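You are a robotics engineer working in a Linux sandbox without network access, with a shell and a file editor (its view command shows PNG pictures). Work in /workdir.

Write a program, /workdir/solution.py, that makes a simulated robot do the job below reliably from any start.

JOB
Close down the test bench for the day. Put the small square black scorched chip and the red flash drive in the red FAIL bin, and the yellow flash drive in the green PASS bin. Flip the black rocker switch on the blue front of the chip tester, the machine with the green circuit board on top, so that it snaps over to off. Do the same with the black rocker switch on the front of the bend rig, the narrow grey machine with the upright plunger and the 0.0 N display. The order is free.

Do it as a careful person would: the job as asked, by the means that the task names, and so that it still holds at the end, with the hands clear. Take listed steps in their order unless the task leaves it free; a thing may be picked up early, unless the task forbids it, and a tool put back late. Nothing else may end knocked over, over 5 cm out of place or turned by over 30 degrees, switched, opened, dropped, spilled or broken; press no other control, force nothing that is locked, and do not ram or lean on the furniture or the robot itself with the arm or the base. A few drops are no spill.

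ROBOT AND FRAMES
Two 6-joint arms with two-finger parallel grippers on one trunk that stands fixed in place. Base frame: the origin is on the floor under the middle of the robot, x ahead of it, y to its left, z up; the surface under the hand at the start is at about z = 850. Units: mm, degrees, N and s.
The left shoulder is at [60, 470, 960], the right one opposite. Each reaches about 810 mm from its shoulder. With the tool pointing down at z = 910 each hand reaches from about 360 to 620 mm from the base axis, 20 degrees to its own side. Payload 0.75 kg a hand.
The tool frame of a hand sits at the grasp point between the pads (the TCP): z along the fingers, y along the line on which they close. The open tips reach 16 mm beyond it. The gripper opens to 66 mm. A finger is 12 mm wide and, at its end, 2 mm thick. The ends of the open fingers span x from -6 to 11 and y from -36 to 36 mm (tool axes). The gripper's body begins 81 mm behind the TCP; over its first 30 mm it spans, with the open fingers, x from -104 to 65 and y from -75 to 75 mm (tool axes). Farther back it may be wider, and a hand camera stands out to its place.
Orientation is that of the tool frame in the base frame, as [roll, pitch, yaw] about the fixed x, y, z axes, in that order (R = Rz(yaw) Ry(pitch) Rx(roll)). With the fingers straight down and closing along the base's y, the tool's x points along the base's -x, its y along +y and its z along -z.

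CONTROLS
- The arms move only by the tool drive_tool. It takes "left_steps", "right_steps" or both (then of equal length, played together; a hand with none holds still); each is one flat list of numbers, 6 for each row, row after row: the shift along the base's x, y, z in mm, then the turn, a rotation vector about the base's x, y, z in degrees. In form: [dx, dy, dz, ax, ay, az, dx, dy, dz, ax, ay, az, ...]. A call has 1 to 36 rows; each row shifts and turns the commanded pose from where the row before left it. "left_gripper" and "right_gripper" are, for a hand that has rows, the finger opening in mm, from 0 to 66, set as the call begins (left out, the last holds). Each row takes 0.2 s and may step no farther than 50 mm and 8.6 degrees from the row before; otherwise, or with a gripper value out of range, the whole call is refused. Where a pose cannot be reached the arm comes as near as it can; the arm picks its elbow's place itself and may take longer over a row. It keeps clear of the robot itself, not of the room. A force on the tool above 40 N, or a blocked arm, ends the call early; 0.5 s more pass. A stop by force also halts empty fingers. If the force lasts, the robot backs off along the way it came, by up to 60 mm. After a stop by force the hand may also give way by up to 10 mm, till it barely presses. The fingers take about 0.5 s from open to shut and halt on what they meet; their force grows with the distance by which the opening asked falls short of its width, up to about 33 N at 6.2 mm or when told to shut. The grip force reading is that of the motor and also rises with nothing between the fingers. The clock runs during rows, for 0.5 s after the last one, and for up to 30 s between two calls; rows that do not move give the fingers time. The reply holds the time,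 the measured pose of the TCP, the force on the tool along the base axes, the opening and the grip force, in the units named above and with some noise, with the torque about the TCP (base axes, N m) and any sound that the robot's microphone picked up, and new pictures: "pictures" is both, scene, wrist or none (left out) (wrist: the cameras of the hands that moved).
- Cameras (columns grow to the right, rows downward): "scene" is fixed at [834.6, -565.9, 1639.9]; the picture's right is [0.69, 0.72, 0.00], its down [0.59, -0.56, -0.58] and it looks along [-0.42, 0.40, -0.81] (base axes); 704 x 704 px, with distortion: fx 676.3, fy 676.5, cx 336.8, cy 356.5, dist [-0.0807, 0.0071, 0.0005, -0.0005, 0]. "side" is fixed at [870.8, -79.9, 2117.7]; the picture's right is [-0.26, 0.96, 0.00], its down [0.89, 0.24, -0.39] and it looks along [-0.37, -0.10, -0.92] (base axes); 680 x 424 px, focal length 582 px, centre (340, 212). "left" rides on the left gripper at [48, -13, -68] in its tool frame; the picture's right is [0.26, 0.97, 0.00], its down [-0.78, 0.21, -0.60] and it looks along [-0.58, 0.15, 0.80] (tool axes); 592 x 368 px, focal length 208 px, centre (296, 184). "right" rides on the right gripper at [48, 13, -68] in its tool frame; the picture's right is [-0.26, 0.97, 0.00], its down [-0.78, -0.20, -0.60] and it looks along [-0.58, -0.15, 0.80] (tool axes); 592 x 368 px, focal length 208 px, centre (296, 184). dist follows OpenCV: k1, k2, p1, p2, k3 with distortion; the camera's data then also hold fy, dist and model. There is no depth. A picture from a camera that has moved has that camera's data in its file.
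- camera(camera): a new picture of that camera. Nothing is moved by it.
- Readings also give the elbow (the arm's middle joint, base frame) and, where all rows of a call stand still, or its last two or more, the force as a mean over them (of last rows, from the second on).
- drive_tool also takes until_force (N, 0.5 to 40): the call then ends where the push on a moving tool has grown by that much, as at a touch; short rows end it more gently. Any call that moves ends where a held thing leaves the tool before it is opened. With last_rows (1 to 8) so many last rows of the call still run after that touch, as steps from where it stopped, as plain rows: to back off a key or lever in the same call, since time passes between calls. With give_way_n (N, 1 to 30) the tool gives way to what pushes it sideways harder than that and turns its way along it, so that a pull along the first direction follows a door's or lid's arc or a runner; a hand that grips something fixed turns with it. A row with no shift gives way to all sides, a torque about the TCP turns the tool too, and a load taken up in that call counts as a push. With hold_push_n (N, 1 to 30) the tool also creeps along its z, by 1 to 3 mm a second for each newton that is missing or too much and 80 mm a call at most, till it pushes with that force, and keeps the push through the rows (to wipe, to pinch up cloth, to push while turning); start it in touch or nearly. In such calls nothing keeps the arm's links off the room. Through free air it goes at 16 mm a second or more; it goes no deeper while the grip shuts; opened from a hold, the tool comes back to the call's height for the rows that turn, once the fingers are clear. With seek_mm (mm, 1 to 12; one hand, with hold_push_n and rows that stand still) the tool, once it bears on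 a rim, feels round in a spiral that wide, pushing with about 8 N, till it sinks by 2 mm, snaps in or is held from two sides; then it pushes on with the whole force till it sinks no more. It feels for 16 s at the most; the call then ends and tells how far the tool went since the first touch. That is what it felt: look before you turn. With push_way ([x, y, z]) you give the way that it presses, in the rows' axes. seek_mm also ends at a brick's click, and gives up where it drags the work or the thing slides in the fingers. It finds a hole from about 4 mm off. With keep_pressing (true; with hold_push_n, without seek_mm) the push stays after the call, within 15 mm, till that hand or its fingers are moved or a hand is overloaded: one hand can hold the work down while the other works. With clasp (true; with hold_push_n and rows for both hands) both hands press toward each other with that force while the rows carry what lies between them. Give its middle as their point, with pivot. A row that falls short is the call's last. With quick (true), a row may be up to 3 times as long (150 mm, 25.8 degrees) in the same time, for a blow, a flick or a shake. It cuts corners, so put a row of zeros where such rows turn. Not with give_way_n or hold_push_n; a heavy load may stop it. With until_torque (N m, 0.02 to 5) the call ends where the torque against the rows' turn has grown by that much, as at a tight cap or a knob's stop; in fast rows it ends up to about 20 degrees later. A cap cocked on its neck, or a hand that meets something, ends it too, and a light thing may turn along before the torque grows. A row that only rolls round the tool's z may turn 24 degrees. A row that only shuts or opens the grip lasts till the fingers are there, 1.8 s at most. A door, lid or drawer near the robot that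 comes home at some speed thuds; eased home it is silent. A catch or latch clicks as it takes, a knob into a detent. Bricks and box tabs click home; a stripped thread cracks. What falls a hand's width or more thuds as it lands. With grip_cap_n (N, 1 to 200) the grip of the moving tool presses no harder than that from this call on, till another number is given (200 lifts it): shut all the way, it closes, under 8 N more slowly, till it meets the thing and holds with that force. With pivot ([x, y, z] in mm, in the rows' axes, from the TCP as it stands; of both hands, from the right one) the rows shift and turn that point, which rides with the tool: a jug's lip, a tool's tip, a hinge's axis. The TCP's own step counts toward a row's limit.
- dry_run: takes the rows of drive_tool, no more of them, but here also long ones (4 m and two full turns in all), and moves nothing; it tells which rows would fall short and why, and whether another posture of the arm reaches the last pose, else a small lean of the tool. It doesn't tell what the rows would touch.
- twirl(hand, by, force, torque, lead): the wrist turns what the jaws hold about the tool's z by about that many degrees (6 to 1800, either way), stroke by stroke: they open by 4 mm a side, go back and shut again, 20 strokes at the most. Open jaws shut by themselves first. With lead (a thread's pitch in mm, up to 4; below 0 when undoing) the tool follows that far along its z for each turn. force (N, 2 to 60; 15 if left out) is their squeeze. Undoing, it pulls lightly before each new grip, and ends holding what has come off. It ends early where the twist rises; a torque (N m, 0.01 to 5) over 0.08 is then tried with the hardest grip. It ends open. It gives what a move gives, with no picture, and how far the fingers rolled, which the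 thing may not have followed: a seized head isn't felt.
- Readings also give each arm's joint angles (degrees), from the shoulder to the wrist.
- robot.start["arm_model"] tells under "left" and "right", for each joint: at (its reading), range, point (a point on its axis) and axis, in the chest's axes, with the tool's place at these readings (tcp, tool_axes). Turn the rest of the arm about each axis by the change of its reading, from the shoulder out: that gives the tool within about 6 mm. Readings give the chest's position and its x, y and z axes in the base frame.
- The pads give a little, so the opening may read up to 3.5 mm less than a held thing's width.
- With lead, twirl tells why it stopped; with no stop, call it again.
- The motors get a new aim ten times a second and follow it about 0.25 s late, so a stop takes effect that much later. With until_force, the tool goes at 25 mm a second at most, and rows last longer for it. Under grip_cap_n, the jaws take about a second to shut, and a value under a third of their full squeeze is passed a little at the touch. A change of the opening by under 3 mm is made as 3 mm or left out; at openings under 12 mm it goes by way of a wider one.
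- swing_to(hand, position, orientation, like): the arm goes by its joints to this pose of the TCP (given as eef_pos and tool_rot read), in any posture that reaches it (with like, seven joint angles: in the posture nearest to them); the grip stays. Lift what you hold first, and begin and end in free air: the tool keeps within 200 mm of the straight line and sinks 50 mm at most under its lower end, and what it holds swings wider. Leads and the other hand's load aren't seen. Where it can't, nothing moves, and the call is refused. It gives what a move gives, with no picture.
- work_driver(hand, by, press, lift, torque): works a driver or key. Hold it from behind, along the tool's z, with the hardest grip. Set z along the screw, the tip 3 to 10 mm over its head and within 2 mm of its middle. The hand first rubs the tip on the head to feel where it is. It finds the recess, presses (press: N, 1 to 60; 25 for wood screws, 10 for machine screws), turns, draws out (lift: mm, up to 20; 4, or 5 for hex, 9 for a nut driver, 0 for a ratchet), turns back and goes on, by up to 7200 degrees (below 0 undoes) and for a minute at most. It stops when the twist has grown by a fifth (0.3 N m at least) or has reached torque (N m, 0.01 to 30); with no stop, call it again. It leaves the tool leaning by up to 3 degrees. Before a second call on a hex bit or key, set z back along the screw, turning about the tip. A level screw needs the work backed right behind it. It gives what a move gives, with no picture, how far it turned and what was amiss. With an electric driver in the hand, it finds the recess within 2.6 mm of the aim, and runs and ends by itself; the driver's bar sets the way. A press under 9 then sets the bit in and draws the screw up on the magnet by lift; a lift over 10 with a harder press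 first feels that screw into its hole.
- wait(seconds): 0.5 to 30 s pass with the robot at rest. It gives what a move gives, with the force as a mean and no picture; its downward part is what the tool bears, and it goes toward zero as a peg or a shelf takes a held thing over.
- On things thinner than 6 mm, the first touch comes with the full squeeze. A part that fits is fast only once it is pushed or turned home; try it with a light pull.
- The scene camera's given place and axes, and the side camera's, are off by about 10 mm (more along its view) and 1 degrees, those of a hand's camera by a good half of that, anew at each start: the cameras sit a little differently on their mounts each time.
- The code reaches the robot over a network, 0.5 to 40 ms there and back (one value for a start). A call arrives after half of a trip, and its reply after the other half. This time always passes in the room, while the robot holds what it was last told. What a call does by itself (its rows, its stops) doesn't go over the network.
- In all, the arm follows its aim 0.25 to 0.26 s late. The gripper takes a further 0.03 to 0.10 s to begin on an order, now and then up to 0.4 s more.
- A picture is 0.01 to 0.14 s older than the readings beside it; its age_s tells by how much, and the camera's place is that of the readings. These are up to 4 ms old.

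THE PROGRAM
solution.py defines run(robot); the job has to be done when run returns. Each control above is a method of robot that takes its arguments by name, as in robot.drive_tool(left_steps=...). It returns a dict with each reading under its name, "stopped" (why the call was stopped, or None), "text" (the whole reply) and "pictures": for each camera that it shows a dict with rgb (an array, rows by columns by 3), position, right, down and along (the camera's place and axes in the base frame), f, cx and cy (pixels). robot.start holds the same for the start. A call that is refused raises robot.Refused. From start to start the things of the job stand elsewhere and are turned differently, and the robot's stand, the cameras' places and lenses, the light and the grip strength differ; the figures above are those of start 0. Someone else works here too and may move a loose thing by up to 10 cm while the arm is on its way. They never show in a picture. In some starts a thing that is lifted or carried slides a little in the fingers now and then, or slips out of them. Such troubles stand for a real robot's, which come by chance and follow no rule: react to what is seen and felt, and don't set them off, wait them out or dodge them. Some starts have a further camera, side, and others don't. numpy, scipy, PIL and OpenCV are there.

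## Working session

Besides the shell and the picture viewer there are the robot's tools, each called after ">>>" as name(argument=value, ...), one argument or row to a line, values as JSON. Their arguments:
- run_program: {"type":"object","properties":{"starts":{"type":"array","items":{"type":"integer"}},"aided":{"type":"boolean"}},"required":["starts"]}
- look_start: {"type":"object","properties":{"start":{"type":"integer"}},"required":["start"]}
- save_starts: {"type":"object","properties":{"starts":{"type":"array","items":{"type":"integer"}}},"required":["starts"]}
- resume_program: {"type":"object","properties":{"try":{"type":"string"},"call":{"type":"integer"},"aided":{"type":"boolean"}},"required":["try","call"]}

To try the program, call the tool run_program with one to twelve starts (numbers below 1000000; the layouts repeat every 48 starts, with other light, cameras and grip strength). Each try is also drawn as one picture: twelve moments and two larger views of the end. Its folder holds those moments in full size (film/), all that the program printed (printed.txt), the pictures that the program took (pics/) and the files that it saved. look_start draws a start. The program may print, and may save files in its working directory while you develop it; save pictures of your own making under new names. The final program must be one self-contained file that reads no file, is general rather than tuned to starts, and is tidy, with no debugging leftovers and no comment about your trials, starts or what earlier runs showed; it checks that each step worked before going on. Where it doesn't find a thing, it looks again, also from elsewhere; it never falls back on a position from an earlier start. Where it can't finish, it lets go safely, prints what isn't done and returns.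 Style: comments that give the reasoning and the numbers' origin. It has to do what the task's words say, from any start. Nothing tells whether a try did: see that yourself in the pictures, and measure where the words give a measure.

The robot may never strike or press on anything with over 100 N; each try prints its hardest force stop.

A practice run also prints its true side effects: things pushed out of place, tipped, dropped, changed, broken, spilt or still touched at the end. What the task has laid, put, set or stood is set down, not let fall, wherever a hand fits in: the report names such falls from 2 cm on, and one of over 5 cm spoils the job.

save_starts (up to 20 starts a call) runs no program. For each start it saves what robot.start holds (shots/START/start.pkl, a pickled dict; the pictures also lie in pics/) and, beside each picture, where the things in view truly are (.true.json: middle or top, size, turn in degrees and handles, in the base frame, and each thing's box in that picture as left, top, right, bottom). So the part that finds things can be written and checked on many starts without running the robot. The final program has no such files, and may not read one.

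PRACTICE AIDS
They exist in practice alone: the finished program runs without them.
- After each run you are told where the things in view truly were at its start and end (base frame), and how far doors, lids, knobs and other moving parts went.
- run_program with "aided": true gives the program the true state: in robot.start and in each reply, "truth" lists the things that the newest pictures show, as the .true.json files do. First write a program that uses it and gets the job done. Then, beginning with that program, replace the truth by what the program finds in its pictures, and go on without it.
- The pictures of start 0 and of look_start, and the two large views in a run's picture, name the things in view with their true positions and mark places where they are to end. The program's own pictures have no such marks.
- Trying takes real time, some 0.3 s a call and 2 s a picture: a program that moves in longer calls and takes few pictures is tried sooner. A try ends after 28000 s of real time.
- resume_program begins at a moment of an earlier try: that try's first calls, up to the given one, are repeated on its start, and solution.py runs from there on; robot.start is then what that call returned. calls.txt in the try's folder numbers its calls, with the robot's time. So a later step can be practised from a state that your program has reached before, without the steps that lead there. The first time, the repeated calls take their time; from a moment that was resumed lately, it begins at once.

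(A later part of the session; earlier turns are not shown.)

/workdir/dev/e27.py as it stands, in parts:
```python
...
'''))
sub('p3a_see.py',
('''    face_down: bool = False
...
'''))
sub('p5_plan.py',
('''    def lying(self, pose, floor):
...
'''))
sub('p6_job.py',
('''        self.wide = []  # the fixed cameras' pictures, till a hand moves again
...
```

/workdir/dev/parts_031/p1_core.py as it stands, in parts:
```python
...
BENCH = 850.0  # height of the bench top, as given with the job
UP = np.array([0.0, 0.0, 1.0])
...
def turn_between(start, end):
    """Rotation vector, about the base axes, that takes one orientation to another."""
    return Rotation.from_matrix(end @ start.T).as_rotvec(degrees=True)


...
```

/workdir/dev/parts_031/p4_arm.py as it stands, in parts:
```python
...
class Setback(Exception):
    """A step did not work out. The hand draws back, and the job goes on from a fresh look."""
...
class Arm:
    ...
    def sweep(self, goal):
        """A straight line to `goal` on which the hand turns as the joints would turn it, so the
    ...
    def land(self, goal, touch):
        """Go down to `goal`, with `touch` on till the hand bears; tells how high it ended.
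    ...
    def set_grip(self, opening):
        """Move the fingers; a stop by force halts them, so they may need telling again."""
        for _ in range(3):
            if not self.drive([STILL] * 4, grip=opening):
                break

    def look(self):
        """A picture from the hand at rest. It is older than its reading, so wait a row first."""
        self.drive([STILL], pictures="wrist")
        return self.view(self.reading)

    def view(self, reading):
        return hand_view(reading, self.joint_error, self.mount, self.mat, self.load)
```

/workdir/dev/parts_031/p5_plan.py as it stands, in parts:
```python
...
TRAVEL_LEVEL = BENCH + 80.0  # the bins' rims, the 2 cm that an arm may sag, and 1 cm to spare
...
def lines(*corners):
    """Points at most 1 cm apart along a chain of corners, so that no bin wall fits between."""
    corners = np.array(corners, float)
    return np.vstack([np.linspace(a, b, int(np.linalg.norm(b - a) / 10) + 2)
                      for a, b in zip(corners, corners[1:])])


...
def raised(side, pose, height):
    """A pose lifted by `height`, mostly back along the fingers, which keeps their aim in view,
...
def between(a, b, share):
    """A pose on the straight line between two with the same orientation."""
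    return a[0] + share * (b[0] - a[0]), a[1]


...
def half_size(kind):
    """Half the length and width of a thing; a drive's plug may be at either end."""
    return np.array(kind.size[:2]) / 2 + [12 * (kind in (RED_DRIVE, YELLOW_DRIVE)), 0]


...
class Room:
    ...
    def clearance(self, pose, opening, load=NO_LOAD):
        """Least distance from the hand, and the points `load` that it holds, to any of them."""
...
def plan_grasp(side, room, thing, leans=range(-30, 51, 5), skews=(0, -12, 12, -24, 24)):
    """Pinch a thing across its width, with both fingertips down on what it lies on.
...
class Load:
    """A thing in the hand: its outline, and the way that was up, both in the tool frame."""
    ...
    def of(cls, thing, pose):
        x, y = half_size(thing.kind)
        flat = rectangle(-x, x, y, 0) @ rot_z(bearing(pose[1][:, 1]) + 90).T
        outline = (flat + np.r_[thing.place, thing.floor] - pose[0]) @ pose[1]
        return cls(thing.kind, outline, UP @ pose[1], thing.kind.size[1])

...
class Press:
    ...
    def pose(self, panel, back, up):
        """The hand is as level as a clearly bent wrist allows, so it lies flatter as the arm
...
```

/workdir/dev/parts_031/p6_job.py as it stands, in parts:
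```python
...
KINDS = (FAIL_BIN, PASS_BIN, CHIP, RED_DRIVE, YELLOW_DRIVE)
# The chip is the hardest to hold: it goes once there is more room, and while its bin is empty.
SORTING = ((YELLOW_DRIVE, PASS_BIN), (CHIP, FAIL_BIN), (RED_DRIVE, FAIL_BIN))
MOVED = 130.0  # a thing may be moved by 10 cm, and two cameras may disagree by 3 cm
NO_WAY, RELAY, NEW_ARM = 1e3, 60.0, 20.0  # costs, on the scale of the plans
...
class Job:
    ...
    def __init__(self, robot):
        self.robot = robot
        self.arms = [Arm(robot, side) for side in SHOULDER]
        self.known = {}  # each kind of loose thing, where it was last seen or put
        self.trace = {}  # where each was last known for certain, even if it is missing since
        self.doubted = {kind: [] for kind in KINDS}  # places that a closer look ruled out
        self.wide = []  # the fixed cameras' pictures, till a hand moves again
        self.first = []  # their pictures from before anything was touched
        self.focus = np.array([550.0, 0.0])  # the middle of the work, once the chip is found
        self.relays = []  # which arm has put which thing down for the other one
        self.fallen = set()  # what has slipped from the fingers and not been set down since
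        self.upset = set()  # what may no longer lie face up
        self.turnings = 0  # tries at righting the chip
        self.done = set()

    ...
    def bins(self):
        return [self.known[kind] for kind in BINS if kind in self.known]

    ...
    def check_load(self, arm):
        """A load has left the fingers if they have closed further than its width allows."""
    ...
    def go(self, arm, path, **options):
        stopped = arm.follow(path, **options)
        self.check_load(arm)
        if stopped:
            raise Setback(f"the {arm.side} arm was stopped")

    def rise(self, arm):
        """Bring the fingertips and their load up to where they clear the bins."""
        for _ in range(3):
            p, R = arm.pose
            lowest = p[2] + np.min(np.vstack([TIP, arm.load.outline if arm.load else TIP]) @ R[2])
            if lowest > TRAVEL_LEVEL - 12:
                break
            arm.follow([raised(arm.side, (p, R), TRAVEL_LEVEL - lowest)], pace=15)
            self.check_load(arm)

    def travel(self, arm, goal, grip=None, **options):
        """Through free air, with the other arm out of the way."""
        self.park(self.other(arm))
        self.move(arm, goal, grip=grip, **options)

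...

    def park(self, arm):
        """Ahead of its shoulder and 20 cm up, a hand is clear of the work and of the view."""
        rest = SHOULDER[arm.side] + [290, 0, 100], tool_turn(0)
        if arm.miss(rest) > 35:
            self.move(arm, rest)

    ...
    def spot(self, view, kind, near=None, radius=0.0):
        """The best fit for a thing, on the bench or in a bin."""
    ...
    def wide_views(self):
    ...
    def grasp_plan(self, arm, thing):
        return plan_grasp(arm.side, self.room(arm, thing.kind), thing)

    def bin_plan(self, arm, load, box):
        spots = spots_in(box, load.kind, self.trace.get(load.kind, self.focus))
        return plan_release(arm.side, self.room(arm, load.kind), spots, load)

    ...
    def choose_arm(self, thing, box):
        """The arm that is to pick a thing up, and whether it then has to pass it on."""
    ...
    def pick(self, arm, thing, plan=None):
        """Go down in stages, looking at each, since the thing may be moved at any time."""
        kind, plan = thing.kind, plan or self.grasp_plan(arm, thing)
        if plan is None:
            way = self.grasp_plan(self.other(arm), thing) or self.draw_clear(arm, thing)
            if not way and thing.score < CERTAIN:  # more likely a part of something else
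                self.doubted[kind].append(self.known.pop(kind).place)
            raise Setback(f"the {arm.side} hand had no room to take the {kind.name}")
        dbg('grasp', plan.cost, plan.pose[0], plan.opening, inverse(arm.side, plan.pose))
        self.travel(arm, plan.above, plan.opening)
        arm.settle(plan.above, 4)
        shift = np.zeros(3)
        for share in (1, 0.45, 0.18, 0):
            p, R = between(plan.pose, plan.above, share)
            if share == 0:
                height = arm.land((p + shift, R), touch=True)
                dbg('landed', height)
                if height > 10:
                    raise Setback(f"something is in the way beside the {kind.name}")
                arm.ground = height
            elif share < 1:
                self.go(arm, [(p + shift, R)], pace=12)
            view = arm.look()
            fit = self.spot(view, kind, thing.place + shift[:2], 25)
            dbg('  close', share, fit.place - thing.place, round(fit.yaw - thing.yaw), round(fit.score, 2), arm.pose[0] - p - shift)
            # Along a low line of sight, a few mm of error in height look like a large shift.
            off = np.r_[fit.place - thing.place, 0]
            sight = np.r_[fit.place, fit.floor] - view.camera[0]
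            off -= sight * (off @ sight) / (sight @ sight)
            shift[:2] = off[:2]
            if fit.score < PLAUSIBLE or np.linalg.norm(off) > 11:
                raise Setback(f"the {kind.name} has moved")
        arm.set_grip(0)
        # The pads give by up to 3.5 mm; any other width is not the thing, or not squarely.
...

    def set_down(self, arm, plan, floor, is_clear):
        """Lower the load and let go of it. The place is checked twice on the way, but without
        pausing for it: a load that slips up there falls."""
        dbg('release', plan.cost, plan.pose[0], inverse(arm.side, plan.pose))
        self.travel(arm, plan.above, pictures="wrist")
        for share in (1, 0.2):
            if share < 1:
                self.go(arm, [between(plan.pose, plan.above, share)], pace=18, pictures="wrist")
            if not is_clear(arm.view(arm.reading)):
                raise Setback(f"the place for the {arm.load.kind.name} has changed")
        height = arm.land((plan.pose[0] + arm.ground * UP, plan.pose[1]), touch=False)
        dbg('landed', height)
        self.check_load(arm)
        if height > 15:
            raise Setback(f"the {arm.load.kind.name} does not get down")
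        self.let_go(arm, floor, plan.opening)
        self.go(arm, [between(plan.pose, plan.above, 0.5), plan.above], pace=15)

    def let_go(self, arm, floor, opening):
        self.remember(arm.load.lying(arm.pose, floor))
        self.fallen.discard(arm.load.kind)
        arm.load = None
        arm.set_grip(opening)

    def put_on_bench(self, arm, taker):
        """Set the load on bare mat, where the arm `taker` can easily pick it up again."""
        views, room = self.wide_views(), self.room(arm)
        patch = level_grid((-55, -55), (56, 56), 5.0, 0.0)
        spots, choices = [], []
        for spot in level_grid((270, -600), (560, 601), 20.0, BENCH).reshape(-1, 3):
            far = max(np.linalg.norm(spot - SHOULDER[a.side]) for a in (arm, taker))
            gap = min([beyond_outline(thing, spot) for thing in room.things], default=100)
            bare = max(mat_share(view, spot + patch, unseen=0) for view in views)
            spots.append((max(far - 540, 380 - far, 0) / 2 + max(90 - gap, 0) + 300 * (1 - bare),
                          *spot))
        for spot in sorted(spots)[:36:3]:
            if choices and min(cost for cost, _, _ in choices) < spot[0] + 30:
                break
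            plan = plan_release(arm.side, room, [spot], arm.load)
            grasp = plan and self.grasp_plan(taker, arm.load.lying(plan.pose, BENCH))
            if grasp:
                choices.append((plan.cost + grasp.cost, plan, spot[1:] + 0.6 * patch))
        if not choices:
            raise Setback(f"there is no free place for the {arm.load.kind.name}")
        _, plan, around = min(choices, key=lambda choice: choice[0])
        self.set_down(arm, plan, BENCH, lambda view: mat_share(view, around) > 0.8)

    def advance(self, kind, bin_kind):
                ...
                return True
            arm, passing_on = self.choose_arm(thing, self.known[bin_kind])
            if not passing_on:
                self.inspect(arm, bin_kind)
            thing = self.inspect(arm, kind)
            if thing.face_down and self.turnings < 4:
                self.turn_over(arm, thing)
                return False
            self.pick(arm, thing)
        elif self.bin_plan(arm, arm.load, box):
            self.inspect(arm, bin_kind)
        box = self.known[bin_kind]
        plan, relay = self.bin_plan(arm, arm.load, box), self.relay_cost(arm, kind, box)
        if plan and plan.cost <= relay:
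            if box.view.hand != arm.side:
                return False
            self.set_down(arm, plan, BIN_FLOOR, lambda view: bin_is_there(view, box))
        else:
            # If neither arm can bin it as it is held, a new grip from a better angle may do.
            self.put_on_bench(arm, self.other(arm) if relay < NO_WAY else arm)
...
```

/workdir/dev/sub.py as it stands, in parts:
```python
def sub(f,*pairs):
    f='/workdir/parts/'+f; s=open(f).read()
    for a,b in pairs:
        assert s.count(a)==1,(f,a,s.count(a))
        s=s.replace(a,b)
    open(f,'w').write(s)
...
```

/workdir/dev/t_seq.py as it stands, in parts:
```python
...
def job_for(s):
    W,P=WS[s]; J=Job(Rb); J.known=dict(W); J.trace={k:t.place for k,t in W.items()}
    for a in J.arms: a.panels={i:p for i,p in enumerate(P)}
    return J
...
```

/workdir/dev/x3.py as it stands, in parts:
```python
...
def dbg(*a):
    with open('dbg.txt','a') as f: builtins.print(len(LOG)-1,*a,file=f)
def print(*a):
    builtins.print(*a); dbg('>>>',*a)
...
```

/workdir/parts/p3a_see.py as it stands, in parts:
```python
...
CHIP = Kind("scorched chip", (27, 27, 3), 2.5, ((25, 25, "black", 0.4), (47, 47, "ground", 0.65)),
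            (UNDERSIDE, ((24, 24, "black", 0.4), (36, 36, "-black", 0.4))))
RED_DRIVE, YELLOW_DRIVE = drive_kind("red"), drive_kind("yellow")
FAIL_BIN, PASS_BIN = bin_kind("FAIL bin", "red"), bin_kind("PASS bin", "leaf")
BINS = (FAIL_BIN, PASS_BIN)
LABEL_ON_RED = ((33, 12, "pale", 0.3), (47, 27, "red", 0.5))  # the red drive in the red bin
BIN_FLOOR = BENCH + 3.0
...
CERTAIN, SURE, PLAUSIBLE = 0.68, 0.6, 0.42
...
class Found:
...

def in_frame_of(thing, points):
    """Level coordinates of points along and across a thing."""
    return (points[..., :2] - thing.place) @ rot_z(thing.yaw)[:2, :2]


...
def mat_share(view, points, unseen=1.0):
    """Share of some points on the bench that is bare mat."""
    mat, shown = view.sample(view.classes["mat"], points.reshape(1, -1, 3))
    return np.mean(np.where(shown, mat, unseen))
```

```bash
cd /workdir/dev; python3 t_fix.py 2>&1 | grep -A1 chip | cut -c1-200; cat > e32.py <<'E'
from sub import *
sub('p3a_see.py',('BINS = (FAIL_BIN, PASS_BIN)\n','DRIVES, BINS = (RED_DRIVE, YELLOW_DRIVE), (FAIL_BIN, PASS_BIN)\n'))
sub('p5_plan.py',('(kind in (RED_DRIVE, YELLOW_DRIVE))','(kind in DRIVES)'))
sub('p6_job.py',
('''# The chip is the hardest to hold: it goes once there is more room, and while its bin is empty.
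SORTING = ((YELLOW_DRIVE, PASS_BIN), (CHIP, FAIL_BIN), (RED_DRIVE, FAIL_BIN))
''','''# The chip goes first, while its bin is empty and the drives are there to rest it on.
SORTING = ((CHIP, FAIL_BIN), (RED_DRIVE, FAIL_BIN), (YELLOW_DRIVE, PASS_BIN))
'''),
('''        self.wide = []  # the fixed''','''        self.broken_off = {}  # where each lay when a hand last lost sight of it on the way down
        self.wide = []  # the fixed'''),
('''    def rise(self, arm):
        """Bring the fingertips and their load up to where they clear the bins."""
''','''    def rise(self, arm, level=TRAVEL_LEVEL):
        """Bring the fingertips and their load up to a level; at first the arm falls short."""
'''),
('lowest > TRAVEL_LEVEL - 12','lowest > level - 12'),('(p, R), TRAVEL_LEVEL - lowest)','(p, R), level - lowest)'),
('''    def park(self, arm):
''','''    def skim(self, arm, goal):
        """To a pose 4 to 5 cm up, staying that low if, even sagging, the hand clears the bins."""
        way = product(lines(arm.pose[0] + 25 * UP, goal[0] - 20 * UP), [arm.pose] + arm.sweep(goal))
        if min(self.room(arm).clearance((p, R), arm.load.width) for p, (_, R) in way) > 12:
            self.rise(arm, BENCH + 45)
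        else:
            self.travel(arm, raised(arm.side, goal, 35))
        self.go(arm, arm.sweep(goal))

    def park(self, arm):
'''),
('''        """Go down in stages, looking at each, since the thing may be moved at any time."""
''','''        """Go down in stages, looking at each, since the thing may be moved at any time. If it was
        lost from sight before and yet lies where it did, it is only hidden from close by."""
'''),
('''        shift = np.zeros(3)
        for share in (1, 0.45''','''        shift = np.zeros(3)
        hidden = np.linalg.norm(thing.place - self.broken_off.pop(kind, np.inf)) < 5
        for share in (1, 0.45'''))
between('p6_job.py','''            # Along a low line of sight''','''    def set_down(''','''            if fit.score >= PLAUSIBLE and np.linalg.norm(seen_shift(thing, fit)) < 11:
                shift = seen_shift(thing, fit)
            elif not hidden:
                self.broken_off[kind] = thing.place
                raise Setback(f"the {kind.name} seems to have moved")
        self.pinch(arm, replace(thing, place=thing.place + shift[:2]), plan)

    def pinch(self, arm, thing, plan):
        """The pads give by up to 3.5 mm; any other width is not the thing, or not squarely."""
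        kind = thing.kind
        arm.set_grip(0)
        dbg('width', arm.reading.opening)
        widths = kind.size[1:2] if kind is CHIP else kind.size[1:]  # a drive may lie on its side
        if not any(-5 < arm.reading.opening - width < 4 for width in widths):
            arm.set_grip(plan.opening)
            self.upset.add(kind)
            raise Setback(f"the fingers missed the {kind.name}")
        arm.load, arm.grasp = replace(Load.of(thing, arm.pose), width=arm.reading.opening), plan
        del self.known[kind]

    def deepen_grip(self, arm):
        """Only 3 mm of the fingertips hold a chip taken off the bench, so the least slide loses it.
        Rested on the nearest flash drive, which is narrower, it can be taken 1 cm deeper."""
        leans = np.degrees(np.arctan2(-arm.load.up[0], -arm.load.up[2])) + np.arange(-15, 16, 5)
        drives = [drive for drive in map(self.known.get, DRIVES) if drive and drive.floor == BENCH]
        for drive in sorted(drives, key=lambda near: np.linalg.norm(near.place - arm.pose[0][:2])):
            plan = plan_grasp(arm.side, self.room(arm, drive.kind), drive, leans, (0, -10, 10))
            dbg('rest', drive.kind.name, plan and (plan.cost, plan.pose[0], plan.opening))
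            if plan is None:
                continue
            self.skim(arm, between(plan.pose, plan.above, 0.55))
            fit = self.spot(arm.look(), drive.kind, drive.place, 25)
            dbg('  drive', fit.place - drive.place, seen_shift(drive, fit), round(fit.score, 2), arm.pose[0] - plan.pose[0])
            if fit.score >= PLAUSIBLE:
                p, R = plan.pose[0] + seen_shift(drive, fit), plan.pose[1]
                top = BENCH + drive.kind.size[2]
                self.go(arm, [(p + (top - BENCH + 12) * UP, R)], pace=12)
                self.land_load(arm, (p + (top - BENCH + 2) * UP, R))
                dbg('  off', arm.pose[0] - p)
                self.let_go(arm, top, arm.load.width + 12)
                arm.land((p, R), touch=True)
                dbg('  down', arm.pose[0] - p)
                self.pinch(arm, self.known[CHIP], plan)
                return

''')
sub('p6_job.py',
('''        height = arm.land((plan.pose[0] + arm.ground * UP, plan.pose[1]), touch=False)
        dbg('landed', height)
        self.check_load(arm)
        if height > 15:
            raise Setback(f"the {arm.load.kind.name} does not get down")
        self.let_go(arm, floor, plan.opening)
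        self.go(arm, [between(plan.pose, plan.above, 0.5), plan.above], pace=15)
''','''        self.land_load(arm, plan.pose)
        self.let_go(arm, floor, plan.opening)
        self.go(arm, [between(plan.pose, plan.above, 0.5), plan.above], pace=15)

    def land_load(self, arm, pose):
        height = arm.land((pose[0] + arm.ground * UP, pose[1]), touch=False)
        dbg('landed', height)
        self.check_load(arm)
        if height > 15:
            raise Setback(f"the {arm.load.kind.name} does not get down")
'''),
('''            view = arm.look()
            fit = self.spot(view, kind, thing.place + shift[:2], 25)
''','''            fit = self.spot(arm.look(), kind, thing.place + shift[:2], 25)
'''),
('''        """Set the load on bare mat, where the arm `taker` can easily pick it up again."""
        views, room = self.wide_views(), self.room(arm)
''','''        """Set the load on bare mat, where the arm `taker` can easily pick it up again. The first
        wide pictures propose the place, which spares the load a detour; the hand checks it."""
        close, room = arm.look(), self.room(arm)
'''),
('''            bare = max(mat_share(view, spot + patch, unseen=0) for view in views)
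''','''            bare = min(max(mat_share(view, spot + patch, unseen=0) for view in self.first),
                       mat_share(close, spot + patch))
'''),
('''            self.pick(arm, thing)
        elif''','''            self.pick(arm, thing)
            if kind is CHIP and not passing_on:
                self.deepen_grip(arm)
        elif'''))
sub('p3a_see.py',('''def in_frame_of(''','''def seen_shift(thing, fit):
    """How far a new fit lies beside a thing. Along a low line of sight, a few mm of error in
    height look like a large shift, so only the part across that line counts."""
    shift = np.r_[fit.place - thing.place, 0]
    sight = np.r_[fit.place, fit.floor] - fit.view.camera[0]
    return (shift - sight * (shift @ sight) / (sight @ sight)) * [1, 1, 0]


def in_frame_of('''))
E
python3 e32.py && cd .. && sh mk.sh; cd dev; cat > t_regrip.py <<'E'
from t_seq import *
def one(s):
    J=job_for(s); out=f'{s:2d} '
    chip,box=J.known[CHIP],J.known[FAIL_BIN]
    arm,relay=J.choose_arm(chip,box); g=J.grasp_plan(arm,chip)
    if not g: return out+'NOGRASP'
    load=Load.of(chip,g.pose); del J.known[CHIP]; p=J.bin_plan(arm,load,box)
    lean=np.degrees(np.arctan2(-load.up[0],-load.up[2])); out+=f'{arm.side[0]}{g.cost:.0f} l{lean:.0f} b{p and round(p.cost)}'+'~'*relay
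    for d in sorted([J.known[k] for k in DRIVES if k in J.known],key=lambda d:np.linalg.norm(d.place-chip.place)):
        q=plan_grasp(arm.side,J.room(arm,d.kind),d,lean+np.arange(-15,16,5),(0,-10,10))
        if not q: out+=' none'; continue
        p=J.bin_plan(arm,Load.of(Found(CHIP,d.place,0,1,BENCH+9),q.pose),box)
        out+=f' [d{np.linalg.norm(d.place-chip.place):.0f} r{np.linalg.norm(turn_between(g.pose[1],q.pose[1])):.0f} c{q.cost:.0f} b{p and round(p.cost)}]'
    return out
if __name__=='__main__':
    cv2.setNumThreads(1)
    print('\n'.join(Pool(2).map(one,range(40))))
E
python3 t_regrip.py
```

```text
scorched chip 79 / 80 score pct [0.68 0.75 0.78 0.82 0.86] err p90 [16.45 19.85  3.  ]
   bad: 36si:0.77@[702, 538]multiprocessing.pool.RemoteTraceback: 
"""
Traceback (most recent call last):
  File "/workdir/dev/t_regrip.py", line 8, in one
    lean=np.degrees(np.arctan2(-load.up[0],-load.up[2])); out+=f'{arm.side[0]}{g.cost:.0f} l{lean:.0f} b{p and round(p.cost)}'+'~'*relay
                                                                                                                               ~~~^~~~~~
TypeError: can't multiply sequence by non-int of type 'numpy.bool'
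"""

The above exception was the direct cause of the following exception:

Traceback (most recent call last):
  File "/workdir/dev/t_regrip.py", line 17, in <module>
    print('\n'.join(Pool(2).map(one,range(40))))
                    ~~~~~~~~~~~^^^^^^^^^^^^^^^
TypeError: can't multiply sequence by non-int of type 'numpy.bool'
```

```bash
cd /workdir && ls && ls parts dev && wc -l parts/*
```

```text
__pycache__
dev
mk.sh
mkfinal.sh
parts
pics
runs
shots
solution.py
start0
v
dev:
M.npy
base.py
dg.sh
e1.py
e2.py
e27.py
e3.py
e32.py
e4.py
e5.py
e6.py
errm.py
fing.py
jb.py
kin0.py
ld.py
lib0.py
mkviews.py
mont.py
parts_022
parts_026
parts_031
sfm.py
sub.py
t_35.py
t_52.py
t_cal.py
t_cal2.py
t_close.py
t_cov.py
t_creep.py
t_crop.py
t_diff.py
t_fix.py
t_gl.py
t_gl2.py
t_land.py
t_lean.py
t_mat.py
t_misc.py
t_pale.py
t_pan.py
t_pan0.py
t_plan.py
t_press0.py
t_press1.py
t_regrip.py
t_relay.py
t_rest.py
t_see.py
t_seq.py
t_slide.py
t_top.py
t_tr.py
t_under.py
t_wr.py
t_x.py
tru.py
ws.pkl
x0.py
x1.py
x2.py
x3.py
x4.py
x5.py
x6.py
x7.py
x8.py
x9.py

parts:
p1_core.py
p2_calib.py
p3a_see.py
p3b_panel.py
p4_arm.py
p5_plan.py
p6_job.py
  239 parts/p1_core.py
  158 parts/p2_calib.py
  196 parts/p3a_see.py
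  125 parts/p3b_panel.py
  125 parts/p4_arm.py
  333 parts/p5_plan.py
  648 parts/p6_job.py
 1824 total
```

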